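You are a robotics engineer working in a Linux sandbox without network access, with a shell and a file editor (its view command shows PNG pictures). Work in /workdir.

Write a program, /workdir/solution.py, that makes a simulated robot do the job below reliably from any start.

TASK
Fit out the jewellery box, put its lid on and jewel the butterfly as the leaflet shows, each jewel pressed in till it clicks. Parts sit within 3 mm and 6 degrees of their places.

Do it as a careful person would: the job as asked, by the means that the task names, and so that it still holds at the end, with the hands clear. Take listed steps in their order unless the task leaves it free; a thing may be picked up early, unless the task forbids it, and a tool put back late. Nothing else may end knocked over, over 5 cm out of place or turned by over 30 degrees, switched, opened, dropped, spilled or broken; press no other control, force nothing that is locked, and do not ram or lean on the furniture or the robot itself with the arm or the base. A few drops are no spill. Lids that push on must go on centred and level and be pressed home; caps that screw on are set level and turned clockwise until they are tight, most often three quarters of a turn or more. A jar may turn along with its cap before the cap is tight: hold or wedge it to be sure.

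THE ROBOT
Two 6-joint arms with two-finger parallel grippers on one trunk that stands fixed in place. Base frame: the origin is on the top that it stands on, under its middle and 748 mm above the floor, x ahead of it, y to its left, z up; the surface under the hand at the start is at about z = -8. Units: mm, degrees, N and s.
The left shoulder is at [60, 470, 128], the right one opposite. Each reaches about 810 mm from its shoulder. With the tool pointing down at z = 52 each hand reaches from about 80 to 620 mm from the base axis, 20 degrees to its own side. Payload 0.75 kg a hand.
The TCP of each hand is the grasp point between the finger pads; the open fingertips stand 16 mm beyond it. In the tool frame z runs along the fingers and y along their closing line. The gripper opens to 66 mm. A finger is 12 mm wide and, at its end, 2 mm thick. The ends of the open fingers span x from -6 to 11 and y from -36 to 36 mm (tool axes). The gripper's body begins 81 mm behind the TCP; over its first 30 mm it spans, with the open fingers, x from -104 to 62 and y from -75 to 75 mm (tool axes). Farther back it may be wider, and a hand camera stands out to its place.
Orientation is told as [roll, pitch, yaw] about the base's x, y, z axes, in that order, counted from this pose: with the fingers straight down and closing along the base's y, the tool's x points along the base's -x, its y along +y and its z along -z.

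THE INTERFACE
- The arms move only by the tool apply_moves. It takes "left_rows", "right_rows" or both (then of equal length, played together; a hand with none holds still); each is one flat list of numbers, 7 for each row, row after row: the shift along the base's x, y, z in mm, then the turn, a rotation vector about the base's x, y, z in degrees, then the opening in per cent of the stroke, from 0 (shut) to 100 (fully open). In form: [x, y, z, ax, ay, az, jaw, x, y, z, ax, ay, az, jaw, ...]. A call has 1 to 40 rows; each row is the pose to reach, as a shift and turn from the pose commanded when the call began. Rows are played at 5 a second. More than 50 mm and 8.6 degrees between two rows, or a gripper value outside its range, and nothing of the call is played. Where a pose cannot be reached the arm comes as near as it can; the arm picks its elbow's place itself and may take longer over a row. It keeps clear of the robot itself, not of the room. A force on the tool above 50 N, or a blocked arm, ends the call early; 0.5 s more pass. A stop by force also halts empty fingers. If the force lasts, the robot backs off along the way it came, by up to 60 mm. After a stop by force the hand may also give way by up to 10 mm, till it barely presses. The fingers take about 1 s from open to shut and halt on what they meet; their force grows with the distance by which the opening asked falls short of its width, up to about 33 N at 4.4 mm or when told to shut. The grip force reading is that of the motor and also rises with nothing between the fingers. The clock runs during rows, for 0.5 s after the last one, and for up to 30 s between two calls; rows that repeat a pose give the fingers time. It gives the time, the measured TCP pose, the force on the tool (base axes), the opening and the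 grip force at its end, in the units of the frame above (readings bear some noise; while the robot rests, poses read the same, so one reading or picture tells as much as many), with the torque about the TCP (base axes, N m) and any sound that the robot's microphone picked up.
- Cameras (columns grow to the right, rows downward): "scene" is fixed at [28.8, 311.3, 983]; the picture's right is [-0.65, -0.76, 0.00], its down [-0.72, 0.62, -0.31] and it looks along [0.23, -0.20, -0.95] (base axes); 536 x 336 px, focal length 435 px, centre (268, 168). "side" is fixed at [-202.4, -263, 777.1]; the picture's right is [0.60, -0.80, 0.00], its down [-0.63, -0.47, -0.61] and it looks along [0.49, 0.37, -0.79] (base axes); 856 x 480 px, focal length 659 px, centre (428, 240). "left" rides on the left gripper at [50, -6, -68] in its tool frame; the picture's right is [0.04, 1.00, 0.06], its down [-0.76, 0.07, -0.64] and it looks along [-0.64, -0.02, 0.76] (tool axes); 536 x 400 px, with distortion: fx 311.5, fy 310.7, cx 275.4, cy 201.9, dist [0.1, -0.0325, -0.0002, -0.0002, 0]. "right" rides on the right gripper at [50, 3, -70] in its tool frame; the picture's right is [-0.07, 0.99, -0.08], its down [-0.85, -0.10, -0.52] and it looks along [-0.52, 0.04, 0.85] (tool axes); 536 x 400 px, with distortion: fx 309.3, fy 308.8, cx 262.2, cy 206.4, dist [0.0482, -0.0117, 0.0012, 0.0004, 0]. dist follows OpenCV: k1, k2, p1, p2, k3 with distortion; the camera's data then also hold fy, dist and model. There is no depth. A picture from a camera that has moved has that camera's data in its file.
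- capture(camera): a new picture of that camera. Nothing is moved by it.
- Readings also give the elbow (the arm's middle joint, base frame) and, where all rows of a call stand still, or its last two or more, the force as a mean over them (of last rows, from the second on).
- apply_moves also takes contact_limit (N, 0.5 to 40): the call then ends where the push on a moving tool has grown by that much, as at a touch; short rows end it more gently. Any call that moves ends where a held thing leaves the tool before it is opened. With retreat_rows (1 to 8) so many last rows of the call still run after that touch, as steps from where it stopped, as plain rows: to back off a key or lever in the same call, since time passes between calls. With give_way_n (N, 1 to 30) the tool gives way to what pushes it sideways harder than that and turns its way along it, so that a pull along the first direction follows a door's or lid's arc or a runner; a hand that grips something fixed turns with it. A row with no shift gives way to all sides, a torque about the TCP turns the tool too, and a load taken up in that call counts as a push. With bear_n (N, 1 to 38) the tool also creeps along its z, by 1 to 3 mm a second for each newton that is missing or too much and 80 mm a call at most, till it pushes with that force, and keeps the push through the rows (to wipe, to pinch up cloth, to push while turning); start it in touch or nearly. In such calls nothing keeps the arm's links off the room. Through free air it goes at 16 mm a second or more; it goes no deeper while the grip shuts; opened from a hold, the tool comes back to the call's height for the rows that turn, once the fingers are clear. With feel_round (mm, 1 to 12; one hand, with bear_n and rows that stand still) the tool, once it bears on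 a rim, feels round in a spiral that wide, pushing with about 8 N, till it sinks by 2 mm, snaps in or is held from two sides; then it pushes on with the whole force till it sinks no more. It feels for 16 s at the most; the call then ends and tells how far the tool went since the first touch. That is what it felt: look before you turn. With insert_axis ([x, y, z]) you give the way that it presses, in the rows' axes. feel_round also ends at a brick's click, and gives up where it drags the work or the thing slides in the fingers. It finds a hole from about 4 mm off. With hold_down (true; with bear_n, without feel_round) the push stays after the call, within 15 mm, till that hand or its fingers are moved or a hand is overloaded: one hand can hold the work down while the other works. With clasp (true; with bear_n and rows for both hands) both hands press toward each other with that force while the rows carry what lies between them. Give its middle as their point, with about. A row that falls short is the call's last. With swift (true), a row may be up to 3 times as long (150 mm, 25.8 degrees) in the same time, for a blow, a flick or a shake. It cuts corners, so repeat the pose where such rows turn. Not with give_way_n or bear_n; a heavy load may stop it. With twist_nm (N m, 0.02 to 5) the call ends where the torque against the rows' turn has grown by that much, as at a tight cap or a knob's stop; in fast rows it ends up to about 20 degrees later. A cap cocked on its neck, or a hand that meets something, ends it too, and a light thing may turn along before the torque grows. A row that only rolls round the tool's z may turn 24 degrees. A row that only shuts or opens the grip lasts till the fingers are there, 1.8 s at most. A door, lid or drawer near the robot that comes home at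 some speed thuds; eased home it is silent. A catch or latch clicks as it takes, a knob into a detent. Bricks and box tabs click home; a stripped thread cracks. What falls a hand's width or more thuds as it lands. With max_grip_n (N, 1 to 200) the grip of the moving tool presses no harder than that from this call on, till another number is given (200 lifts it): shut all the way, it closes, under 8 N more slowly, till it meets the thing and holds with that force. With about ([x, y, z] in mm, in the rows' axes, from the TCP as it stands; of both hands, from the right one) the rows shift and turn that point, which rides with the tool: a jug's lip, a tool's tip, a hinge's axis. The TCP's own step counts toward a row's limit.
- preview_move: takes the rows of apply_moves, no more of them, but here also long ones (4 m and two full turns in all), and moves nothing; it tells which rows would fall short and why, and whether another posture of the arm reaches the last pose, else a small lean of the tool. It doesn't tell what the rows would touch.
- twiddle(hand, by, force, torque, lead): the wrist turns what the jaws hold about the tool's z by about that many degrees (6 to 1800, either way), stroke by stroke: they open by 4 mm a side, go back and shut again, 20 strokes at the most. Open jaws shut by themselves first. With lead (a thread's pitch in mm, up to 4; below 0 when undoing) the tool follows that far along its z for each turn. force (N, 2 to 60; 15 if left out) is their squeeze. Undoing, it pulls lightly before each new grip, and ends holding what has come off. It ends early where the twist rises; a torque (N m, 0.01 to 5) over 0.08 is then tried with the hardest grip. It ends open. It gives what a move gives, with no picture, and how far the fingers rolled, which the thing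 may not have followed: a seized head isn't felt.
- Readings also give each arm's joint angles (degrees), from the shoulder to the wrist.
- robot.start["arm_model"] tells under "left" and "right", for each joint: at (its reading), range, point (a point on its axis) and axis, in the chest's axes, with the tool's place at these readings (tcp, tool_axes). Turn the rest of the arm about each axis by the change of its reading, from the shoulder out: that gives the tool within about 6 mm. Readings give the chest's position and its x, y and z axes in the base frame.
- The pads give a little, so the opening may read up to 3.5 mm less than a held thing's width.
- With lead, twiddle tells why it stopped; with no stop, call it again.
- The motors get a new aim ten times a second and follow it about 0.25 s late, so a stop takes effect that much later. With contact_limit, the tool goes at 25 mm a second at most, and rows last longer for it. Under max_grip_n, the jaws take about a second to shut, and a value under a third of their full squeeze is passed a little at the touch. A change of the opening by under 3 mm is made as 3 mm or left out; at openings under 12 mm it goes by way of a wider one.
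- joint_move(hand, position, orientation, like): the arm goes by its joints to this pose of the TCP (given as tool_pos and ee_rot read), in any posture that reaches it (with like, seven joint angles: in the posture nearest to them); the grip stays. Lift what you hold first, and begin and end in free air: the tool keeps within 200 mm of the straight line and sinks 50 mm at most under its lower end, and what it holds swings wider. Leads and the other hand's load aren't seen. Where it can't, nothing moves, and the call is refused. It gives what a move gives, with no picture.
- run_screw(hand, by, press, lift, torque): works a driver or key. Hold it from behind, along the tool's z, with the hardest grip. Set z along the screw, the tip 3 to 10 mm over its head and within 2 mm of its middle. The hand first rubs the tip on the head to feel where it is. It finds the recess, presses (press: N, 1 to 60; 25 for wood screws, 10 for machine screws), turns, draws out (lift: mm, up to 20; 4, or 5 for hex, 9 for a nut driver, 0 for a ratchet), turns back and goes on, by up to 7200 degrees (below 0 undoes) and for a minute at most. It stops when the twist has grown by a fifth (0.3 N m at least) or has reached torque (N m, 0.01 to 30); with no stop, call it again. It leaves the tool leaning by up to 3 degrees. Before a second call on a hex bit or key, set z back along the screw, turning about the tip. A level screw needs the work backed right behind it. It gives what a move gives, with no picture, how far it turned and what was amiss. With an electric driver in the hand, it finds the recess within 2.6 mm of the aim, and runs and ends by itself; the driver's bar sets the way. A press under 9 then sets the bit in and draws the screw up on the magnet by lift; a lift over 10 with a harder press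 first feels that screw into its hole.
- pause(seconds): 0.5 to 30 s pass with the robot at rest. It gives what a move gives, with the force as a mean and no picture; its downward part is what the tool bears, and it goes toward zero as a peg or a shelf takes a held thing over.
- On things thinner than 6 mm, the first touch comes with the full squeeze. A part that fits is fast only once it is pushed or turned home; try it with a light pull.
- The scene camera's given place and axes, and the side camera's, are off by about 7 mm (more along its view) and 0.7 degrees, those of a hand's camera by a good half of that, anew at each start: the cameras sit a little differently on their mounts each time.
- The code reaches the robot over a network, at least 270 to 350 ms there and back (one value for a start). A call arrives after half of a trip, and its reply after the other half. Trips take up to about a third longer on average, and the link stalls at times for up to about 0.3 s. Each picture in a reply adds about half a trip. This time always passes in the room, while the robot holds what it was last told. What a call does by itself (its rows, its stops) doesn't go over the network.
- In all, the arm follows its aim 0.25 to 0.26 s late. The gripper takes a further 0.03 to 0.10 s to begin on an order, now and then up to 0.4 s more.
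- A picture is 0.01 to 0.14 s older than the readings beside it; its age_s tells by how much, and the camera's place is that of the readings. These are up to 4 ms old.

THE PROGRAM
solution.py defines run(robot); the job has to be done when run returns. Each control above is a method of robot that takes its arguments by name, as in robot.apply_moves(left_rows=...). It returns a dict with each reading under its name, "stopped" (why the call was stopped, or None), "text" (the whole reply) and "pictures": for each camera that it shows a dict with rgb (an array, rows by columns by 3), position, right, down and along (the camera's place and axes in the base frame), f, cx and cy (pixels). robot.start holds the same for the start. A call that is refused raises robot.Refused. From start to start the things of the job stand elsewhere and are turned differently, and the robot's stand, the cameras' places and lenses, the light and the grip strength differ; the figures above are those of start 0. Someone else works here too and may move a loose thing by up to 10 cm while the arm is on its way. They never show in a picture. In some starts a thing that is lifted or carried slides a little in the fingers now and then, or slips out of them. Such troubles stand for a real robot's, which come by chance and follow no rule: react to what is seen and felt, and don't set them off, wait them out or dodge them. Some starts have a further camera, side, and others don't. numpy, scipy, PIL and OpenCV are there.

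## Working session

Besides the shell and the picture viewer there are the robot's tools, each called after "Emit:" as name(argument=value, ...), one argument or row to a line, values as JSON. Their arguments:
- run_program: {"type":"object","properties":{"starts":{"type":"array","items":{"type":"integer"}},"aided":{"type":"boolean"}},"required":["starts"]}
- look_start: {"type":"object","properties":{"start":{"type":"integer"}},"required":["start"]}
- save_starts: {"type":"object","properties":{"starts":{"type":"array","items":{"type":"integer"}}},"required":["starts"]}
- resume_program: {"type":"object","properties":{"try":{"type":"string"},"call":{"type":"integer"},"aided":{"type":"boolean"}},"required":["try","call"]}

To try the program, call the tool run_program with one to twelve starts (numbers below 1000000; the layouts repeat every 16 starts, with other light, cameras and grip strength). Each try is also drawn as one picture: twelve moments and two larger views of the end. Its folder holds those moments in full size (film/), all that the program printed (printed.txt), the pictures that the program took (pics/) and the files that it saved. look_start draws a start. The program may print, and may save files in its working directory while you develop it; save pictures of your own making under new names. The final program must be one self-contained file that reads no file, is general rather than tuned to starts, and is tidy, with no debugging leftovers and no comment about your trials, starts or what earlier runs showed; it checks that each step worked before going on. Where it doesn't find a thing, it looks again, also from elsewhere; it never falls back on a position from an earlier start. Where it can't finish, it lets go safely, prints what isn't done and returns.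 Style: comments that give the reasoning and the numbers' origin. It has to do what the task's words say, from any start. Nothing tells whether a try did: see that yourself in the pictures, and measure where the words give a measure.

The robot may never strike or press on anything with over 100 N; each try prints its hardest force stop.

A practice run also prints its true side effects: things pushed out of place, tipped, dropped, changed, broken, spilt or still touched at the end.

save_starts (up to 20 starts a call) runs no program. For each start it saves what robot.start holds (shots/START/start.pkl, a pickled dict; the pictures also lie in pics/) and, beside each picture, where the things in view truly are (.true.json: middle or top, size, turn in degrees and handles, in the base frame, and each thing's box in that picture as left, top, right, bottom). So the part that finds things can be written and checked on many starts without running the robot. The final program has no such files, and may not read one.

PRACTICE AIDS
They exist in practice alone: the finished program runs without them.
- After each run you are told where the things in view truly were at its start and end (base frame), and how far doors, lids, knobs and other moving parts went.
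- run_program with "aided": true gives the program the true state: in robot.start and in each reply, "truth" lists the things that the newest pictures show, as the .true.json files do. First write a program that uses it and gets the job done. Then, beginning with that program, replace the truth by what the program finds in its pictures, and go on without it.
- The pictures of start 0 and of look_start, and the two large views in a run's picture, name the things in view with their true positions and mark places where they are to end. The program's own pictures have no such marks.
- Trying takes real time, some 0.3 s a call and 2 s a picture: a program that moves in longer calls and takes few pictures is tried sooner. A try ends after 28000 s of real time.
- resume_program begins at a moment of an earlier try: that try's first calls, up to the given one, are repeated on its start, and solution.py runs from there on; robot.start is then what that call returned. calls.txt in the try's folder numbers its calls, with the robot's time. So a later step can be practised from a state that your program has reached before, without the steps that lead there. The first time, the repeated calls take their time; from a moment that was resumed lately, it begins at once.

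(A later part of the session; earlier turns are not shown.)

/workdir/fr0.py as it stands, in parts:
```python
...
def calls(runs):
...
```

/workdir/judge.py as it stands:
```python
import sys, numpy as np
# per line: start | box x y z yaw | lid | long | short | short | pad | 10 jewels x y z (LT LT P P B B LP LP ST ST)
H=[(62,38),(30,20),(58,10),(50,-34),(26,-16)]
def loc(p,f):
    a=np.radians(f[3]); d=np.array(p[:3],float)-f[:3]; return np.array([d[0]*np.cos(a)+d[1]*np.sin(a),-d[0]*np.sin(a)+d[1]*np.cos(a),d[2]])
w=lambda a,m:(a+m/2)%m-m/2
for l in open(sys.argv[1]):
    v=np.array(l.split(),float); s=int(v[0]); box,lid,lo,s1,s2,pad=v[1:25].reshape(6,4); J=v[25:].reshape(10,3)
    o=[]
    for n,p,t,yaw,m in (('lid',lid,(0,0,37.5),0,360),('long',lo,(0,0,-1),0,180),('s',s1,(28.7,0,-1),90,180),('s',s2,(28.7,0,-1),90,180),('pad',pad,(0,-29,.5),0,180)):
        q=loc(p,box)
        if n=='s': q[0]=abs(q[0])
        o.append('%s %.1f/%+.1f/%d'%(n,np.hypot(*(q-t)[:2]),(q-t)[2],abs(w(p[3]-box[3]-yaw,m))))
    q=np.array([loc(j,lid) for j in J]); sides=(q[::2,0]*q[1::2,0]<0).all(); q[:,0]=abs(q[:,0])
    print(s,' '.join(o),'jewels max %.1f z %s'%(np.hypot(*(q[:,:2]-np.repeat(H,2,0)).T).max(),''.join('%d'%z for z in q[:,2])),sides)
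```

Emit:
run_program(
  starts=[268,269,270,271,273,274,278,282,284,285,286,287],
)

```text
start 268: the program ran to its end; ended at 1784 s after 761 calls; force stops 0; side effects: none; picture: runs/040_start268/film.png
truly, at the start (base frame, mm): walnut jewellery box middle [266.0, 6.0, 17.0], turned 172.0 degrees; butterfly lid middle [245.0, 264.0, 11.0], turned 120.0 degrees; long divider middle [332.0, -241.0, 17.0], turned 91.0 degrees; short divider middle [360.0, -198.0, 17.0], turned 91.0 degrees; short divider middle [401.0, -206.0, 17.0], turned 90.0 degrees; purple ring pad middle [379.0, -306.0, 19.0], turned 18.0 degrees; large teal jewel middle [241.0, -159.0, 8.0], turned -161.0 degrees; large teal jewel middle [246.0, -327.0, 8.0], turned -145.0 degrees; small pink jewel middle [245.0, -285.0, 7.0], turned -70.0 degrees; small pink jewel middle [283.0, -158.0, 7.0], turned 36.0 degrees; small blue jewel middle [220.0, -114.0, 2.0], turned -27.0 degrees; small blue jewel middle [300.0, -353.0, 2.0], turned -14.0 degrees; large purple jewel middle [286.0, -242.0, 8.0], turned 58.0 degrees; large purple jewel middle [275.0, -113.0, 3.0], turned -162.0 degrees; small teal jewel middle [287.0, -284.0, 7.0], turned 168.0 degrees; small teal jewel middle [390.0, -110.0, 2.0], turned 115.0 degrees
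truly, at the end (base frame, mm): walnut jewellery box middle [268.0, 8.0, 17.0], turned 172.0 degrees; butterfly lid middle [269.0, 9.0, 55.0], turned 172.0 degrees; long divider middle [268.0, 8.0, 16.0], turned 172.0 degrees; short divider middle [239.0, 12.0, 16.0], turned 82.0 degrees; short divider middle [297.0, 4.0, 16.0], turned -98.0 degrees; purple ring pad middle [272.0, 38.0, 18.0], turned -8.0 degrees; large teal jewel middle [325.0, -37.0, 57.0], turned -153.0 degrees; large teal jewel middle [202.0, -20.0, 57.0], turned -18.0 degrees; small pink jewel middle [295.0, -15.0, 56.0], turned 178.0 degrees; small pink jewel middle [236.0, -6.0, 56.0], turned 133.0 degrees; small blue jewel middle [210.0, 7.0, 56.0], turned 116.0 degrees; small blue jewel middle [325.0, -9.0, 56.0], turned 54.0 degrees; large purple jewel middle [224.0, 50.0, 57.0], turned -69.0 degrees; large purple jewel middle [323.0, 36.0, 57.0], turned 130.0 degrees; small teal jewel middle [297.0, 21.0, 56.0], turned -109.0 degrees; small teal jewel middle [245.0, 29.0, 56.0], turned 108.0 degrees
All parts are fitted.

start 269: the program ran to its end; ended at 2925 s after 1333 calls; force stops 0; side effects: none; picture: runs/040_start269/film.png
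truly, at the start (base frame, mm): walnut jewellery box middle [263.0, 137.0, 21.0], turned 44.0 degrees; butterfly lid middle [284.0, 441.0, 15.0], turned -148.0 degrees; long divider middle [342.0, -87.0, 22.0], turned 93.0 degrees; short divider middle [370.0, -44.0, 22.0], turned 93.0 degrees; short divider middle [400.0, -42.0, 22.0], turned -87.0 degrees; purple ring pad middle [445.0, -211.0, 12.0], turned -41.0 degrees; large teal jewel middle [250.0, -7.0, 12.0], turned -103.0 degrees; large teal jewel middle [258.0, -175.0, 12.0], turned 58.0 degrees; small pink jewel middle [254.0, -91.0, 11.0], turned 5.0 degrees; small pink jewel middle [298.0, -131.0, 11.0], turned 100.0 degrees; small blue jewel middle [292.0, -5.0, 11.0], turned -87.0 degrees; small blue jewel middle [326.0, -208.0, 6.0], turned -53.0 degrees; large purple jewel middle [296.0, -89.0, 12.0], turned -51.0 degrees; large purple jewel middle [294.0, -47.0, 12.0], turned 5.0 degrees; small teal jewel middle [252.0, -49.0, 11.0], turned -44.0 degrees; small teal jewel middle [256.0, -133.0, 11.0], turned -161.0 degrees
truly, at the end (base frame, mm): walnut jewellery box middle [263.0, 137.0, 21.0], turned 43.0 degrees; butterfly lid middle [263.0, 139.0, 59.0], turned 43.0 degrees; long divider middle [263.0, 137.0, 20.0], turned 43.0 degrees; short divider middle [284.0, 157.0, 20.0], turned 133.0 degrees; short divider middle [242.0, 117.0, 20.0], turned -46.0 degrees; purple ring pad middle [281.0, 116.0, 22.0], turned -135.0 degrees; large teal jewel middle [192.0, 124.0, 61.0], turned 166.0 degrees; large teal jewel middle [282.0, 209.0, 61.0], turned -137.0 degrees; small pink jewel middle [271.0, 174.0, 60.0], turned -60.0 degrees; small pink jewel middle [228.0, 132.0, 60.0], turned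 70.0 degrees; small blue jewel middle [214.0, 106.0, 60.0], turned 33.0 degrees; small blue jewel middle [298.0, 186.0, 60.0], turned -77.0 degrees; large purple jewel middle [250.0, 79.0, 61.0], turned -38.0 degrees; large purple jewel middle [323.0, 148.0, 61.0], turned 179.0 degrees; small teal jewel middle [293.0, 145.0, 60.0], turned 89.0 degrees; small teal jewel middle [255.0, 109.0, 60.0], turned -179.0 degrees
the jewel has given way in the fingers; looking again
the jewel has given way in the fingers; looking again
the jewel has given way in the fingers; looking again
the jewel has given way in the fingers; looking again
the jewel has given way in the fingers; looking again
All parts are fitted.

start 270: the program ran to its end; ended at 1929 s after 837 calls; force stops 0; side effects: none; picture: runs/040_start270/film.png
truly, at the start (base frame, mm): walnut jewellery box middle [274.0, 239.0, 22.0], turned -85.0 degrees; butterfly lid middle [312.0, 539.0, 15.0], turned -177.0 degrees; long divider middle [289.0, -22.0, 22.0], turned 84.0 degrees; short divider middle [334.0, 8.0, 22.0], turned 86.0 degrees; short divider middle [353.0, 13.0, 22.0], turned 84.0 degrees; purple ring pad middle [348.0, -122.0, 23.0], turned -148.0 degrees; large teal jewel middle [210.0, 70.0, 12.0], turned -63.0 degrees; large teal jewel middle [243.0, -18.0, 12.0], turned -89.0 degrees; small pink jewel middle [202.0, -13.0, 12.0], turned -6.0 degrees; small pink jewel middle [263.0, 110.0, 7.0], turned -6.0 degrees; small blue jewel middle [239.0, -59.0, 12.0], turned 144.0 degrees; small blue jewel middle [286.0, -140.0, 5.0], turned -12.0 degrees; large purple jewel middle [204.0, -125.0, 7.0], turned -110.0 degrees; large purple jewel middle [248.0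, 24.0, 12.0], turned -11.0 degrees; small teal jewel middle [197.0, -55.0, 12.0], turned -147.0 degrees; small teal jewel middle [206.0, 28.0, 12.0], turned 38.0 degrees
truly, at the end (base frame, mm): walnut jewellery box middle [275.0, 239.0, 22.0], turned -84.0 degrees; butterfly lid middle [276.0, 238.0, 59.0], turned -84.0 degrees; long divider middle [275.0, 239.0, 21.0], turned -84.0 degrees; short divider middle [272.0, 268.0, 21.0], turned 6.0 degrees; short divider middle [278.0, 210.0, 21.0], turned 6.0 degrees; purple ring pad middle [247.0, 237.0, 22.0], turned 95.0 degrees; large teal jewel middle [320.0, 181.0, 61.0], turned 34.0 degrees; large teal jewel middle [307.0, 304.0, 61.0], turned -83.0 degrees; small pink jewel middle [292.0, 270.0, 61.0], turned 30.0 degrees; small pink jewel middle [298.0, 211.0, 61.0], turned -2.0 degrees; small blue jewel middle [291.0, 182.0, 61.0], turned 30.0 degrees; small blue jewel middle [280.0, 297.0, 61.0], turned -127.0 degrees; large purple jewel middle [237.0, 285.0, 61.0], turned 73.0 degrees; large purple jewel middle [247.0, 185.0, 61.0], turned -170.0 degrees; small teal jewel middle [257.0, 263.0, 61.0], turned 84.0 degrees; small teal jewel middle [262.0, 211.0, 61.0], turned 89.0 degrees
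All parts are fitted.

start 271: the program ran to its end; ended at 2355 s after 977 calls; force stops 0; side effects: none; picture: runs/040_start271/film.png
truly, at the start (base frame, mm): walnut jewellery box middle [304.0, 167.0, 18.0], turned 105.0 degrees; butterfly lid middle [268.0, 462.0, 11.0], turned -2.0 degrees; long divider middle [293.0, -92.0, 18.0], turned 84.0 degrees; short divider middle [335.0, -53.0, 18.0], turned 87.0 degrees; short divider middle [365.0, -55.0, 18.0], turned 87.0 degrees; purple ring pad middle [370.0, -183.0, 20.0], turned -25.0 degrees; large teal jewel middle [259.0, -49.0, 9.0], turned -104.0 degrees; large teal jewel middle [257.0, -91.0, 9.0], turned -28.0 degrees; small pink jewel middle [254.0, -133.0, 8.0], turned 37.0 degrees; small pink jewel middle [273.0, 35.0, 3.0], turned -41.0 degrees; small blue jewel middle [203.0, 39.0, 3.0], turned 115.0 degrees; small blue jewel middle [212.0, -130.0, 8.0], turned 95.0 degrees; large purple jewel middle [220.0, -5.0, 9.0], turned 165.0 degrees; large purple jewel middle [210.0, -172.0, 9.0], turned -159.0 degrees; small teal jewel middle [252.0, -175.0, 8.0], turned 55.0 degrees; small teal jewel middle [215.0, -88.0, 8.0], turned 123.0 degrees
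truly, at the end (base frame, mm): walnut jewellery box middle [304.0, 166.0, 18.0], turned 106.0 degrees; butterfly lid middle [305.0, 166.0, 55.0], turned 106.0 degrees; long divider middle [304.0, 166.0, 17.0], turned 106.0 degrees; short divider middle [312.0, 138.0, 17.0], turned -164.0 degrees; short divider middle [296.0, 194.0, 17.0], turned 15.0 degrees; purple ring pad middle [334.0, 173.0, 18.0], turned -75.0 degrees; large teal jewel middle [252.0, 215.0, 58.0], turned -13.0 degrees; large teal jewel middle [285.0, 96.0, 58.0], turned 2.0 degrees; small pink jewel middle [294.0, 131.0, 57.0], turned -30.0 degrees; small pink jewel middle [278.0, 189.0, 57.0], turned 155.0 degrees; small blue jewel middle [280.0, 219.0, 57.0], turned 115.0 degrees; small blue jewel middle [311.0, 107.0, 57.0], turned -39.0 degrees; large purple jewel middle [324.0, 223.0, 58.0], turned -179.0 degrees; large purple jewel middle [351.0, 127.0, 58.0], turned 67.0 degrees; small teal jewel middle [327.0, 145.0, 57.0], turned -4.0 degrees; small teal jewel middle [313.0, 195.0, 57.0], turned 154.0 degrees
All parts are fitted.

start 273: the program ran to its end; ended at 2187 s after 922 calls; force stops 0; side effects: none; picture: runs/040_start273/film.png
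truly, at the start (base frame, mm): walnut jewellery box middle [312.0, 174.0, 23.0], turned 175.0 degrees; butterfly lid middle [324.0, 387.0, 16.0], turned -46.0 degrees; long divider middle [306.0, -86.0, 23.0], turned 81.0 degrees; short divider middle [356.0, -48.0, 23.0], turned 86.0 degrees; short divider middle [398.0, -56.0, 23.0], turned 86.0 degrees; purple ring pad middle [390.0, -180.0, 25.0], turned -61.0 degrees; large teal jewel middle [281.0, 41.0, 8.0], turned 176.0 degrees; large teal jewel middle [280.0, -42.0, 13.0], turned 167.0 degrees; small pink jewel middle [203.0, -126.0, 6.0], turned 52.0 degrees; small pink jewel middle [327.0, 40.0, 8.0], turned -40.0 degrees; small blue jewel middle [274.0, -126.0, 13.0], turned 117.0 degrees; small blue jewel middle [298.0, -198.0, 8.0], turned 60.0 degrees; large purple jewel middle [247.0, -192.0, 8.0], turned -45.0 degrees; large purple jewel middle [277.0, -84.0, 13.0], turned 27.0 degrees; small teal jewel middle [238.0, -39.0, 13.0], turned 108.0 degrees; small teal jewel middle [414.0, -56.0, 8.0], turned 24.0 degrees
truly, at the end (base frame, mm): walnut jewellery box middle [311.0, 174.0, 23.0], turned 176.0 degrees; butterfly lid middle [310.0, 175.0, 60.0], turned 176.0 degrees; long divider middle [311.0, 174.0, 22.0], turned 176.0 degrees; short divider middle [282.0, 176.0, 22.0], turned -94.0 degrees; short divider middle [340.0, 172.0, 22.0], turned -94.0 degrees; purple ring pad middle [313.0, 203.0, 23.0], turned -5.0 degrees; large teal jewel middle [369.0, 133.0, 62.0], turned 53.0 degrees; large teal jewel middle [245.0, 141.0, 62.0], turned -47.0 degrees; small pink jewel middle [338.0, 153.0, 62.0], turned 16.0 degrees; small pink jewel middle [279.0, 157.0, 62.0], turned 91.0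 degrees; small blue jewel middle [367.0, 161.0, 62.0], turned 142.0 degrees; small blue jewel middle [251.0, 169.0, 62.0], turned -123.0 degrees; large purple jewel middle [362.0, 206.0, 62.0], turned -29.0 degrees; large purple jewel middle [262.0, 212.0, 62.0], turned 53.0 degrees; small teal jewel middle [285.0, 193.0, 62.0], turned 29.0 degrees; small teal jewel middle [337.0, 189.0, 62.0], turned -176.0 degrees
All parts are fitted.

start 274: the program ran to its end; ended at 2104 s after 883 calls; force stops 0; side effects: none; picture: runs/040_start274/film.png
truly, at the start (base frame, mm): walnut jewellery box middle [218.0, 207.0, 23.0], turned -175.0 degrees; butterfly lid middle [275.0, 429.0, 17.0], turned 66.0 degrees; long divider middle [292.0, -86.0, 23.0], turned 92.0 degrees; short divider middle [321.0, -43.0, 23.0], turned 92.0 degrees; short divider middle [351.0, -42.0, 23.0], turned 92.0 degrees; purple ring pad middle [358.0, -176.0, 25.0], turned -74.0 degrees; large teal jewel middle [306.0, 49.0, 8.0], turned -93.0 degrees; large teal jewel middle [208.0, -174.0, 14.0], turned 151.0 degrees; small pink jewel middle [243.0, -4.0, 13.0], turned -138.0 degrees; small pink jewel middle [248.0, -130.0, 13.0], turned 55.0 degrees; small blue jewel middle [353.0, 50.0, 8.0], turned 170.0 degrees; small blue jewel middle [277.0, -240.0, 7.0], turned 19.0 degrees; large purple jewel middle [246.0, -88.0, 14.0], turned -151.0 degrees; large purple jewel middle [212.0, 42.0, 8.0], turned -27.0 degrees; small teal jewel middle [206.0, -132.0, 13.0], turned -20.0 degrees; small teal jewel middle [204.0, -90.0, 13.0], turned 64.0 degrees
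truly, at the end (base frame, mm): walnut jewellery box middle [218.0, 208.0, 23.0], turned -175.0 degrees; butterfly lid middle [218.0, 207.0, 61.0], turned -175.0 degrees; long divider middle [218.0, 207.0, 22.0], turned -175.0 degrees; short divider middle [246.0, 210.0, 22.0], turned 95.0 degrees; short divider middle [189.0, 205.0, 22.0], turned 95.0 degrees; purple ring pad middle [216.0, 238.0, 24.0], turned 6.0 degrees; large teal jewel middle [283.0, 175.0, 63.0], turned 166.0 degrees; large teal jewel middle [160.0, 164.0, 63.0], turned 50.0 degrees; small pink jewel middle [190.0, 185.0, 62.0], turned -13.0 degrees; small pink jewel middle [250.0, 190.0, 62.0], turned -105.0 degrees; small blue jewel middle [161.0, 192.0, 62.0], turned 144.0 degrees; small blue jewel middle [277.0, 202.0, 62.0], turned 94.0 degrees; large purple jewel middle [265.0, 245.0, 63.0], turned 154.0 degrees; large purple jewel middle [165.0, 237.0, 63.0], turned -53.0 degrees; small teal jewel middle [243.0, 225.0, 62.0], turned -165.0 degrees; small teal jewel middle [191.0, 221.0, 62.0], turned 174.0 degrees
All parts are fitted.

start 278: the program ran to its end; ended at 2342 s after 986 calls; force stops 0; side effects: none; picture: runs/040_start278/film.png
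truly, at the start (base frame, mm): walnut jewellery box middle [309.0, 168.0, 20.0], turned 152.0 degrees; butterfly lid middle [287.0, 452.0, 13.0], turned -54.0 degrees; long divider middle [309.0, -76.0, 20.0], turned 87.0 degrees; short divider middle [341.0, -36.0, 20.0], turned 87.0 degrees; short divider middle [371.0, -38.0, 20.0], turned 87.0 degrees; purple ring pad middle [357.0, -201.0, 17.0], turned -38.0 degrees; large teal jewel middle [265.0, -32.0, 10.0], turned 88.0 degrees; large teal jewel middle [263.0, -74.0, 10.0], turned 115.0 degrees; small pink jewel middle [261.0, -116.0, 10.0], turned -97.0 degrees; small pink jewel middle [290.0, 55.0, 4.0], turned -116.0 degrees; small blue jewel middle [223.0, -30.0, 10.0], turned -132.0 degrees; small blue jewel middle [262.0, -184.0, 3.0], turned -78.0 degrees; large purple jewel middle [201.0, -210.0, 5.0], turned 130.0 degrees; large purple jewel middle [226.0, 12.0, 10.0], turned -141.0 degrees; small teal jewel middle [219.0, -113.0, 10.0], turned 147.0 degrees; small teal jewel middle [397.0, 52.0, 4.0], turned -180.0 degrees
truly, at the end (base frame, mm): walnut jewellery box middle [343.0, 220.0, 20.0], turned 143.0 degrees; butterfly lid middle [343.0, 219.0, 57.0], turned 143.0 degrees; long divider middle [343.0, 220.0, 19.0], turned -37.0 degrees; short divider middle [320.0, 237.0, 19.0], turned -127.0 degrees; short divider middle [366.0, 202.0, 19.0], turned -127.0 degrees; purple ring pad middle [362.0, 243.0, 20.0], turned -37.0 degrees; large teal jewel middle [370.0, 151.0, 59.0], turned -70.0 degrees; large teal jewel middle [270.0, 226.0, 59.0], turned -132.0 degrees; small pink jewel middle [355.0, 185.0, 59.0], turned 76.0 degrees; small pink jewel middle [307.0, 221.0, 59.0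], turned 26.0 degrees; small blue jewel middle [290.0, 246.0, 59.0], turned -109.0 degrees; small blue jewel middle [383.0, 176.0, 59.0], turned -65.0 degrees; large purple jewel middle [403.0, 216.0, 59.0], turned -60.0 degrees; large purple jewel middle [323.0, 276.0, 59.0], turned -104.0 degrees; small teal jewel middle [373.0, 216.0, 59.0], turned -10.0 degrees; small teal jewel middle [332.0, 247.0, 59.0], turned -52.0 degrees
the left arm fell short: stopped in row 4 (left hand): the held thing left the tool; the commanded pose is now the measured one; looking again
All parts are fitted.

start 282: the program ran to its end; ended at 2209 s after 914 calls; force stops 0; side effects: none; picture: runs/040_start282/film.png
truly, at the start (base frame, mm): walnut jewellery box middle [213.0, 184.0, 24.0], turned -85.0 degrees; butterfly lid middle [285.0, 423.0, 18.0], turned -106.0 degrees; long divider middle [294.0, -84.0, 24.0], turned 86.0 degrees; short divider middle [326.0, -44.0, 24.0], turned 88.0 degrees; short divider middle [356.0, -45.0, 24.0], turned 88.0 degrees; purple ring pad middle [332.0, -142.0, 26.0], turned -178.0 degrees; large teal jewel middle [167.0, 32.0, 10.0], turned -16.0 degrees; large teal jewel middle [296.0, 49.0, 10.0], turned -174.0 degrees; small pink jewel middle [256.0, -230.0, 8.0], turned -34.0 degrees; small pink jewel middle [250.0, 39.0, 9.0], turned -36.0 degrees; small blue jewel middle [247.0, -125.0, 14.0], turned -124.0 degrees; small blue jewel middle [206.0, -81.0, 14.0], turned -5.0 degrees; large purple jewel middle [203.0, -165.0, 15.0], turned 110.0 degrees; large purple jewel middle [250.0, -41.0, 15.0], turned 21.0 degrees; small teal jewel middle [208.0, -39.0, 14.0], turned 71.0 degrees; small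 teal jewel middle [245.0, -167.0, 14.0], turned -23.0 degrees
truly, at the end (base frame, mm): walnut jewellery box middle [212.0, 184.0, 24.0], turned -85.0 degrees; butterfly lid middle [211.0, 184.0, 62.0], turned -85.0 degrees; long divider middle [212.0, 183.0, 23.0], turned -85.0 degrees; short divider middle [209.0, 212.0, 23.0], turned -175.0 degrees; short divider middle [214.0, 154.0, 23.0], turned -175.0 degrees; purple ring pad middle [185.0, 180.0, 25.0], turned -86.0 degrees; large teal jewel middle [244.0, 249.0, 64.0], turned 33.0 degrees; large teal jewel middle [254.0, 126.0, 64.0], turned -155.0 degrees; small pink jewel middle [229.0, 216.0, 63.0], turned -63.0 degrees; small pink jewel middle [234.0, 156.0, 63.0], turned -32.0 degrees; small blue jewel middle [216.0, 243.0, 63.0], turned -149.0 degrees; small blue jewel middle [226.0, 127.0, 63.0], turned 149.0 degrees; large purple jewel middle [173.0, 231.0, 64.0], turned -110.0 degrees; large purple jewel middle [182.0, 131.0, 64.0], turned -33.0 degrees; small teal jewel middle [198.0, 157.0, 63.0], turned -150.0 degrees; small teal jewel middle [193.0, 209.0, 63.0], turned 71.0 degrees
All parts are fitted.

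start 284: the program ran to its end; ended at 1829 s after 780 calls; force stops 0; side effects: none; picture: runs/040_start284/film.png
truly, at the start (base frame, mm): walnut jewellery box middle [266.0, 6.0, 17.0], turned 172.0 degrees; butterfly lid middle [245.0, 264.0, 11.0], turned 120.0 degrees; long divider middle [331.0, -241.0, 17.0], turned 91.0 degrees; short divider middle [360.0, -198.0, 17.0], turned 91.0 degrees; short divider middle [401.0, -206.0, 17.0], turned 90.0 degrees; purple ring pad middle [379.0, -306.0, 19.0], turned 18.0 degrees; large teal jewel middle [241.0, -159.0, 8.0], turned -161.0 degrees; large teal jewel middle [246.0, -327.0, 8.0], turned -145.0 degrees; small pink jewel middle [245.0, -285.0, 7.0], turned -70.0 degrees; small pink jewel middle [283.0, -158.0, 7.0], turned 36.0 degrees; small blue jewel middle [220.0, -114.0, 2.0], turned -27.0 degrees; small blue jewel middle [300.0, -353.0, 2.0], turned -14.0 degrees; large purple jewel middle [285.0, -242.0, 8.0], turned 58.0 degrees; large purple jewel middle [275.0, -114.0, 3.0], turned -162.0 degrees; small teal jewel middle [287.0, -284.0, 7.0], turned 168.0 degrees; small teal jewel middle [390.0, -110.0, 2.0], turned 115.0 degrees
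truly, at the end (base frame, mm): walnut jewellery box middle [266.0, 6.0, 17.0], turned 172.0 degrees; butterfly lid middle [267.0, 7.0, 55.0], turned 172.0 degrees; long divider middle [266.0, 6.0, 16.0], turned 172.0 degrees; short divider middle [238.0, 11.0, 16.0], turned 82.0 degrees; short divider middle [296.0, 2.0, 16.0], turned -98.0 degrees; purple ring pad middle [270.0, 33.0, 18.0], turned 172.0 degrees; large teal jewel middle [323.0, -40.0, 57.0], turned 26.0 degrees; large teal jewel middle [200.0, -22.0, 57.0], turned -48.0 degrees; small pink jewel middle [235.0, -9.0, 56.0], turned -3.0 degrees; small pink jewel middle [294.0, -17.0, 56.0], turned -106.0 degrees; small blue jewel middle [208.0, 5.0, 56.0], turned 56.0 degrees; small blue jewel middle [323.0, -11.0, 56.0], turned 54.0 degrees; large purple jewel middle [322.0, 33.0, 57.0], turned -24.0 degrees; large purple jewel middle [223.0, 48.0, 57.0], turned -20.0 degrees; small teal jewel middle [295.0, 19.0, 56.0], turned 41.0 degrees; small teal jewel middle [244.0, 27.0, 56.0], turned 92.0 degrees
All parts are fitted.

start 285: the program ran to its end; ended at 2072 s after 888 calls; force stops 0; side effects: none; picture: runs/040_start285/film.png
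truly, at the start (base frame, mm): walnut jewellery box middle [263.0, 138.0, 21.0], turned 44.0 degrees; butterfly lid middle [284.0, 441.0, 15.0], turned -148.0 degrees; long divider middle [342.0, -87.0, 22.0], turned 93.0 degrees; short divider middle [370.0, -43.0, 22.0], turned 93.0 degrees; short divider middle [400.0, -42.0, 22.0], turned -87.0 degrees; purple ring pad middle [432.0, -203.0, 18.0], turned -48.0 degrees; large teal jewel middle [250.0, -7.0, 12.0], turned -103.0 degrees; large teal jewel middle [258.0, -175.0, 12.0], turned 58.0 degrees; small pink jewel middle [254.0, -91.0, 11.0], turned 5.0 degrees; small pink jewel middle [298.0, -131.0, 11.0], turned 100.0 degrees; small blue jewel middle [292.0, -5.0, 11.0], turned -87.0 degrees; small blue jewel middle [326.0, -207.0, 6.0], turned -53.0 degrees; large purple jewel middle [296.0, -89.0, 12.0], turned -51.0 degrees; large purple jewel middle [294.0, -47.0, 12.0], turned 5.0 degrees; small teal jewel middle [252.0, -49.0, 11.0], turned -44.0 degrees; small teal jewel middle [256.0, -133.0, 11.0], turned -161.0 degrees
truly, at the end (base frame, mm): walnut jewellery box middle [262.0, 138.0, 21.0], turned 43.0 degrees; butterfly lid middle [263.0, 138.0, 59.0], turned 43.0 degrees; long divider middle [263.0, 138.0, 20.0], turned 43.0 degrees; short divider middle [283.0, 158.0, 20.0], turned 133.0 degrees; short divider middle [241.0, 118.0, 20.0], turned -46.0 degrees; purple ring pad middle [284.0, 117.0, 22.0], turned -136.0 degrees; large teal jewel middle [282.0, 209.0, 61.0], turned 60.0 degrees; large teal jewel middle [192.0, 124.0, 61.0], turned 101.0 degrees; small pink jewel middle [228.0, 132.0, 60.0], turned 63.0 degrees; small pink jewel middle [271.0, 174.0, 60.0], turned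 -6.0 degrees; small blue jewel middle [214.0, 106.0, 60.0], turned -164.0 degrees; small blue jewel middle [299.0, 186.0, 60.0], turned -175.0 degrees; large purple jewel middle [250.0, 79.0, 61.0], turned 128.0 degrees; large purple jewel middle [323.0, 148.0, 61.0], turned -72.0 degrees; small teal jewel middle [293.0, 145.0, 60.0], turned 75.0 degrees; small teal jewel middle [255.0, 109.0, 60.0], turned 123.0 degrees
All parts are fitted.

start 286: the program ran to its end; ended at 1969 s after 865 calls; force stops 0; side effects: none; picture: runs/040_start286/film.png
truly, at the start (base frame, mm): walnut jewellery box middle [274.0, 239.0, 22.0], turned -85.0 degrees; butterfly lid middle [312.0, 539.0, 15.0], turned -177.0 degrees; long divider middle [289.0, -22.0, 22.0], turned 84.0 degrees; short divider middle [334.0, 8.0, 22.0], turned 86.0 degrees; short divider middle [353.0, 13.0, 22.0], turned 84.0 degrees; purple ring pad middle [348.0, -121.0, 23.0], turned -148.0 degrees; large teal jewel middle [210.0, 70.0, 12.0], turned -63.0 degrees; large teal jewel middle [243.0, -18.0, 12.0], turned -89.0 degrees; small pink jewel middle [202.0, -13.0, 12.0], turned -6.0 degrees; small pink jewel middle [263.0, 110.0, 7.0], turned -6.0 degrees; small blue jewel middle [239.0, -59.0, 12.0], turned 144.0 degrees; small blue jewel middle [287.0, -141.0, 5.0], turned 1.0 degrees; large purple jewel middle [204.0, -125.0, 7.0], turned -113.0 degrees; large purple jewel middle [248.0, 24.0, 12.0], turned -10.0 degrees; small teal jewel middle [197.0, -55.0, 12.0], turned -147.0 degrees; small teal jewel middle [206.0, 29.0, 12.0], turned 38.0 degrees
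truly, at the end (base frame, mm): walnut jewellery box middle [276.0, 236.0, 22.0], turned -84.0 degrees; butterfly lid middle [276.0, 235.0, 59.0], turned -84.0 degrees; long divider middle [276.0, 236.0, 21.0], turned 96.0 degrees; short divider middle [273.0, 264.0, 21.0], turned 6.0 degrees; short divider middle [279.0, 207.0, 21.0], turned -174.0 degrees; purple ring pad middle [247.0, 233.0, 22.0], turned 95.0 degrees; large teal jewel middle [320.0, 178.0, 61.0], turned 62.0 degrees; large teal jewel middle [308.0, 301.0, 61.0], turned 129.0 degrees; small pink jewel middle [293.0, 267.0, 61.0], turned -120.0 degrees; small pink jewel middle [299.0, 208.0, 61.0], turned 0.0 degrees; small blue jewel middle [292.0, 179.0, 61.0], turned 60.0 degrees; small blue jewel middle [280.0, 294.0, 61.0], turned 33.0 degrees; large purple jewel middle [238.0, 282.0, 61.0], turned -5.0 degrees; large purple jewel middle [248.0, 182.0, 61.0], turned 40.0 degrees; small teal jewel middle [258.0, 260.0, 61.0], turned -66.0 degrees; small teal jewel middle [263.0, 208.0, 61.0], turned 119.0 degrees
All parts are fitted.

start 287: the program ran to its end; ended at 2118 s after 904 calls; force stops 0; side effects: none; picture: runs/040_start287/film.png
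truly, at the start (base frame, mm): walnut jewellery box middle [304.0, 167.0, 18.0], turned 105.0 degrees; butterfly lid middle [268.0, 462.0, 11.0], turned -2.0 degrees; long divider middle [293.0, -92.0, 18.0], turned 84.0 degrees; short divider middle [335.0, -53.0, 18.0], turned 87.0 degrees; short divider middle [365.0, -55.0, 18.0], turned 87.0 degrees; purple ring pad middle [370.0, -183.0, 20.0], turned -25.0 degrees; large teal jewel middle [259.0, -49.0, 9.0], turned -104.0 degrees; large teal jewel middle [257.0, -91.0, 9.0], turned -28.0 degrees; small pink jewel middle [254.0, -133.0, 8.0], turned 37.0 degrees; small pink jewel middle [273.0, 35.0, 3.0], turned -41.0 degrees; small blue jewel middle [203.0, 39.0, 3.0], turned 115.0 degrees; small blue jewel middle [212.0, -130.0, 8.0], turned 95.0 degrees; large purple jewel middle [220.0, -5.0, 9.0], turned 165.0 degrees; large purple jewel middle [210.0, -172.0, 9.0], turned -159.0 degrees; small teal jewel middle [252.0, -175.0, 8.0], turned 55.0 degrees; small teal jewel middle [215.0, -88.0, 8.0], turned 123.0 degrees
truly, at the end (base frame, mm): walnut jewellery box middle [309.0, 163.0, 18.0], turned 105.0 degrees; butterfly lid middle [310.0, 163.0, 55.0], turned 105.0 degrees; long divider middle [309.0, 163.0, 17.0], turned 105.0 degrees; short divider middle [317.0, 135.0, 17.0], turned -165.0 degrees; short divider middle [302.0, 191.0, 17.0], turned 15.0 degrees; purple ring pad middle [338.0, 170.0, 18.0], turned -74.0 degrees; large teal jewel middle [290.0, 93.0, 58.0], turned -44.0 degrees; large teal jewel middle [257.0, 212.0, 58.0], turned 32.0 degrees; small pink jewel middle [298.0, 128.0, 57.0], turned 66.0 degrees; small pink jewel middle [283.0, 186.0, 57.0], turned -40.0 degrees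; small blue jewel middle [285.0, 216.0, 57.0], turned 115.0 degrees; small blue jewel middle [316.0, 104.0, 57.0], turned 110.0 degrees; large purple jewel middle [356.0, 123.0, 58.0], turned 121.0 degrees; large purple jewel middle [329.0, 220.0, 58.0], turned -143.0 degrees; small teal jewel middle [332.0, 142.0, 57.0], turned -95.0 degrees; small teal jewel middle [318.0, 192.0, 57.0], turned 79.0 degrees
All parts are fitted.
```

```bash
cd /workdir && cat > end040.txt <<'E'
268 268 8 17 172 269 9 55 172 268 8 16 172 239 12 16 82 297 4 16 -98 272 38 18 -8 325 -37 57 202 -20 57 295 -15 56 236 -6 56 210 7 56 325 -9 56 224 50 57 323 36 57 297 21 56 245 29 56
269 263 137 21 43 263 139 59 43 263 137 20 43 284 157 20 133 242 117 20 -46 281 116 22 -135 192 124 61 282 209 61 271 174 60 228 132 60 214 106 60 298 186 60 250 79 61 323 148 61 293 145 60 255 109 60
270 275 239 22 -84 276 238 59 -84 275 239 21 -84 272 268 21 6 278 210 21 6 247 237 22 95 320 181 61 307 304 61 292 270 61 298 211 61 291 182 61 280 297 61 237 285 61 247 185 61 257 263 61 262 211 61
271 304 166 18 106 305 166 55 106 304 166 17 106 312 138 17 -164 296 194 17 15 334 173 18 -75 252 215 58 285 96 58 294 131 57 278 189 57 280 219 57 311 107 57 324 223 58 351 127 58 327 145 57 313 195 57
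273 311 174 23 176 310 175 60 176 311 174 22 176 282 176 22 -94 340 172 22 -94 313 203 23 -5 369 133 62 245 141 62 338 153 62 279 157 62 367 161 62 251 169 62 362 206 62 262 212 62 285 193 62 337 189 62
274 218 208 23 -175 218 207 61 -175 218 207 22 -175 246 210 22 95 189 205 22 95 216 238 24 6 283 175 63 160 164 63 190 185 62 250 190 62 161 192 62 277 202 62 265 245 63 165 237 63 243 225 62 191 221 62
278 343 220 20 143 343 219 57 143 343 220 19 -37 320 237 19 -127 366 202 19 -127 362 243 20 -37 370 151 59 270 226 59 355 185 59 307 221 59 290 246 59 383 176 59 403 216 59 323 276 59 373 216 59 332 247 59
282 212 184 24 -85 211 184 62 -85 212 183 23 -85 209 212 23 -175 214 154 23 -175 185 180 25 -86 244 249 64 254 126 64 229 216 63 234 156 63 216 243 63 226 127 63 173 231 64 182 131 64 198 157 63 193 209 63
284 266 6 17 172 267 7 55 172 266 6 16 172 238 11 16 82 296 2 16 -98 270 33 18 172 323 -40 57 200 -22 57 235 -9 56 294 -17 56 208 5 56 323 -11 56 322 33 57 223 48 57 295 19 56 244 27 56
285 262 138 21 43 263 138 59 43 263 138 20 43 283 158 20 133 241 118 20 -46 284 117 22 -136 282 209 61 192 124 61 228 132 60 271 174 60 214 106 60 299 186 60 250 79 61 323 148 61 293 145 60 255 109 60
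286 276 236 22 -84 276 235 59 -84 276 236 21 96 273 264 21 6 279 207 21 -174 247 233 22 95 320 178 61 308 301 61 293 267 61 299 208 61 292 179 61 280 294 61 238 282 61 248 182 61 258 260 61 263 208 61
287 309 163 18 105 310 163 55 105 309 163 17 105 317 135 17 -165 302 191 17 15 338 170 18 -74 290 93 58 257 212 58 298 128 57 283 186 57 285 216 57 316 104 57 356 123 58 329 220 58 332 142 57 318 192 57
E
python3 judge.py end040.txt; ls runs/040_start269 runs/040_start269/film; ls runs/040_start269/pics | wc -l; ls runs/040_start269/pics | head -4; grep -v "capture$\|apply_moves$" runs/040_start278/calls.txt | head
```

```text
268 lid 1.4/+0.5/0 long 0.0/+0.0/0 s 0.6/+0.0/0 s 0.6/+0.0/0 pad 1.3/+0.5/0 jewels max 0.9 z 2211112211 True
269 lid 2.0/+0.5/0 long 0.0/+0.0/0 s 0.4/+0.0/0 s 0.4/+0.0/1 pad 1.8/+0.5/2 jewels max 1.3 z 2211112211 True
270 lid 1.4/-0.5/0 long 0.0/+0.0/0 s 0.5/+0.0/0 s 0.5/+0.0/0 pad 1.3/-0.5/1 jewels max 1.3 z 2222222222 True
271 lid 1.0/-0.5/0 long 0.0/+0.0/0 s 0.4/+0.0/0 s 0.4/+0.0/1 pad 2.3/-0.5/1 jewels max 0.7 z 3322223322 True
273 lid 1.4/-0.5/0 long 0.0/+0.0/0 s 0.4/+0.0/0 s 0.4/+0.0/0 pad 0.1/-0.5/1 jewels max 0.7 z 2222222222 True
274 lid 1.0/+0.5/0 long 1.0/+0.0/0 s 0.8/+0.0/0 s 0.6/+0.0/0 pad 1.2/+0.5/1 jewels max 0.6 z 2211112211 True
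278 lid 1.0/-0.5/0 long 0.0/+0.0/0 s 0.3/+0.0/0 s 0.7/+0.0/0 pad 1.6/-0.5/0 jewels max 0.7 z 2222222222 True
282 lid 1.0/+0.5/0 long 1.0/+0.0/0 s 0.8/+0.0/0 s 1.5/+0.0/0 pad 2.4/+0.5/1 jewels max 0.8 z 2211112211 True
284 lid 1.4/+0.5/0 long 0.0/+0.0/0 s 1.1/+0.0/0 s 1.6/+0.0/0 pad 1.7/+0.5/0 jewels max 1.0 z 2211112211 True
285 lid 1.0/+0.5/0 long 1.0/+0.0/0 s 0.4/+0.0/0 s 0.4/+0.0/1 pad 2.2/+0.5/1 jewels max 1.2 z 2211112211 True
286 lid 1.0/-0.5/0 long 0.0/+0.0/0 s 0.5/+0.0/0 s 0.5/+0.0/0 pad 0.2/-0.5/1 jewels max 1.3 z 2222222222 True
287 lid 1.0/-0.5/0 long 0.0/+0.0/0 s 0.6/+0.0/0 s 0.5/+0.0/0 pad 1.1/-0.5/1 jewels max 1.1 z 3322223322 True
runs/040_start269:
calls.txt
film
film.png
pics
printed.txt
solution.py

runs/040_start269/film:
00_0s.png
01_55s.png
02_147s.png
03_241s.png
04_394s.png
05_767s.png
06_947s.png
07_1307s.png
08_1612s.png
09_1983s.png
10_2712s.png
11_2925s.png
640
000_left.json
000_left.png
000_right.json
000_right.png
1 1.0 s joint_move
8 8.8 s joint_move
396 1011.9 s joint_move
```

View /workdir/runs/040_start269/film.png

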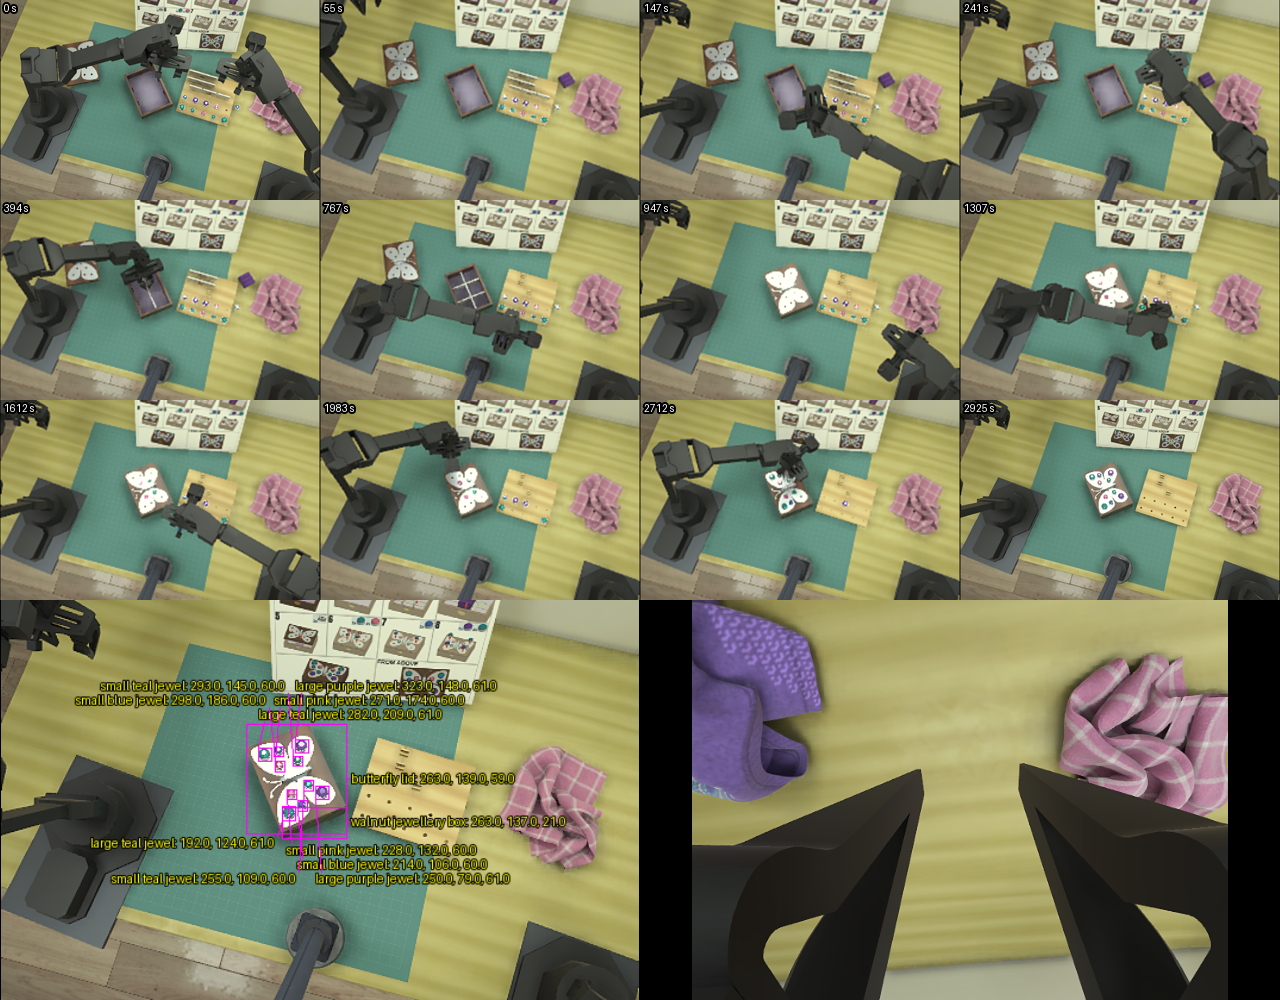

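View /workdir/runs/040_start278/film.png

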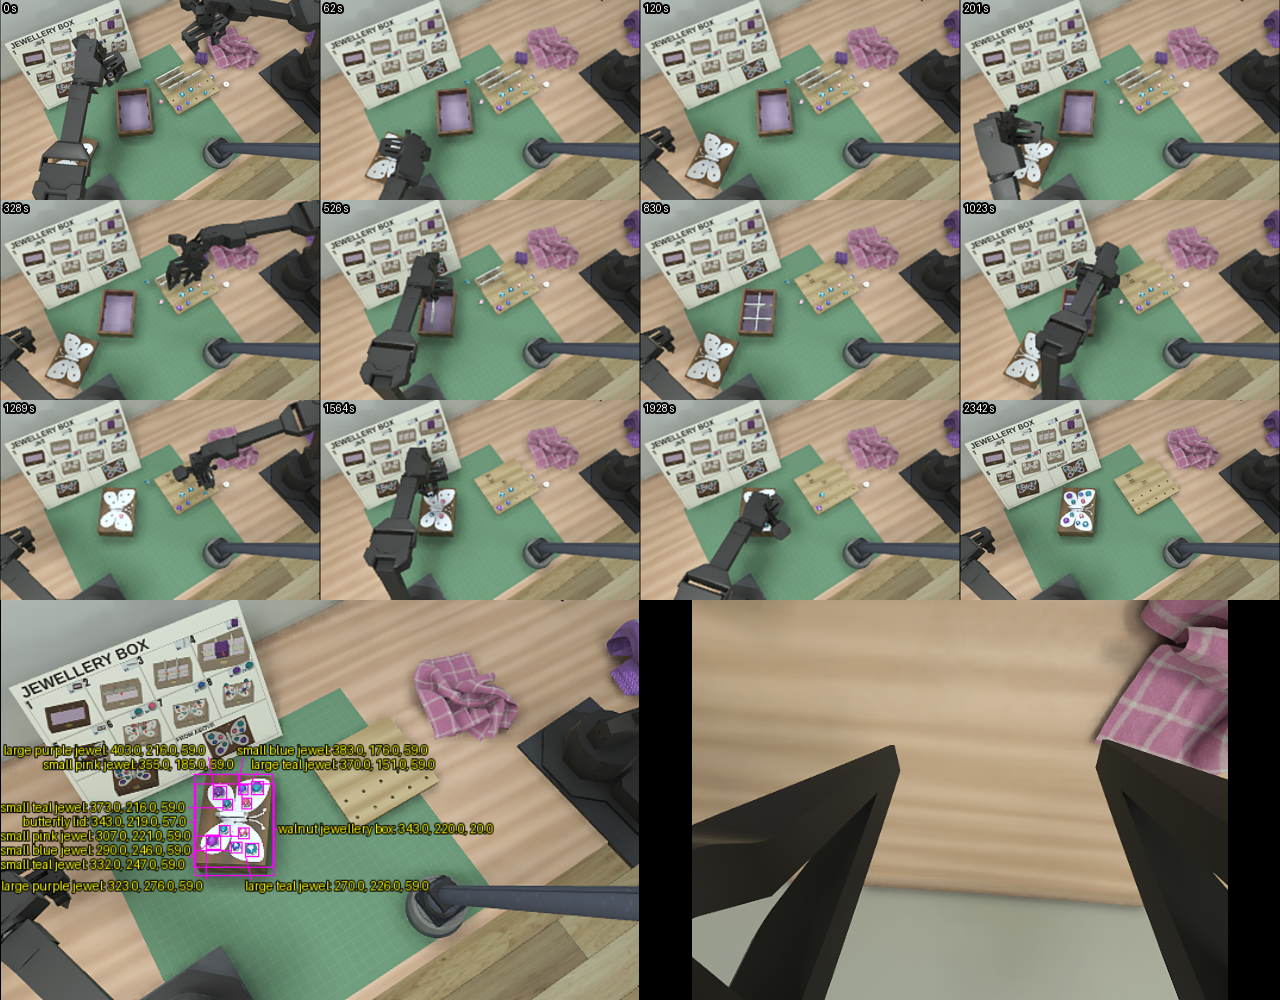

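```bash
cd /workdir && ls runs/040_start278/pics | grep png | tr '\n' ' ' | head -c 500; echo; cat runs/040_start278/pics/050_*.json | head -c 700; echo; cat > sheet.py <<'E'
import sys,glob,cv2,numpy as np
run,t0,t1,every=sys.argv[1],*map(float,sys.argv[2:5])
caps=[l.split() for l in open(f'runs/{run}/calls.txt') if 'capture' in l]
pics=sorted(p for p in glob.glob(f'runs/{run}/pics/*.png') if '/000_' not in p)
print(len(caps),len(pics))
sel=[(c,p) for c,p in zip(caps,pics) if t0<=float(c[1])<=t1][::int(every)]
w=int(sys.argv[5]) if len(sys.argv)>5 else 268; h=w*400//536; cols=1608//w
ims=[]
for c,p in sel:
    im=cv2.resize(cv2.imread(p),(w,h),interpolation=cv2.INTER_AREA); cv2.putText(im,f'{c[0]} {c[1]}s',(3,14),0,.45,(0,255,255),1); ims.append(im)
while len(ims)%cols: ims.append(0*ims[0])
cv2.imwrite(sys.argv[6] if len(sys.argv)>6 else 'v/a.png',np.vstack([np.hstack(ims[i:i+cols]) for i in range(0,len(ims),cols)])); print(len(sel))
E
python3 sheet.py 040_start278 965 1050 1 268 v/a.png; python3 sheet.py 040_start269 1900 2720 1 160 v/b.png
```

```text
000_left.png 000_right.png 000_scene.png 000_side.png 003_left.png 005_left.png 008_left.png 012_right.png 014_right.png 016_right.png 020_left.png 023_left.png 026_left.png 029_left.png 031_left.png 034_left.png 037_left.png 040_left.png 043_left.png 045_left.png 049_left.png 051_left.png 054_left.png 057_left.png 059_left.png 062_left.png 068_right.png 070_right.png 073_right.png 075_right.png 078_right.png 080_right.png 082_right.png 085_right.png 088_right.png 090_right.png 094_left.png 097_

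279 279
14
316 316
84cat: 'runs/040_start278/pics/050_*.json': No such file or directory
```

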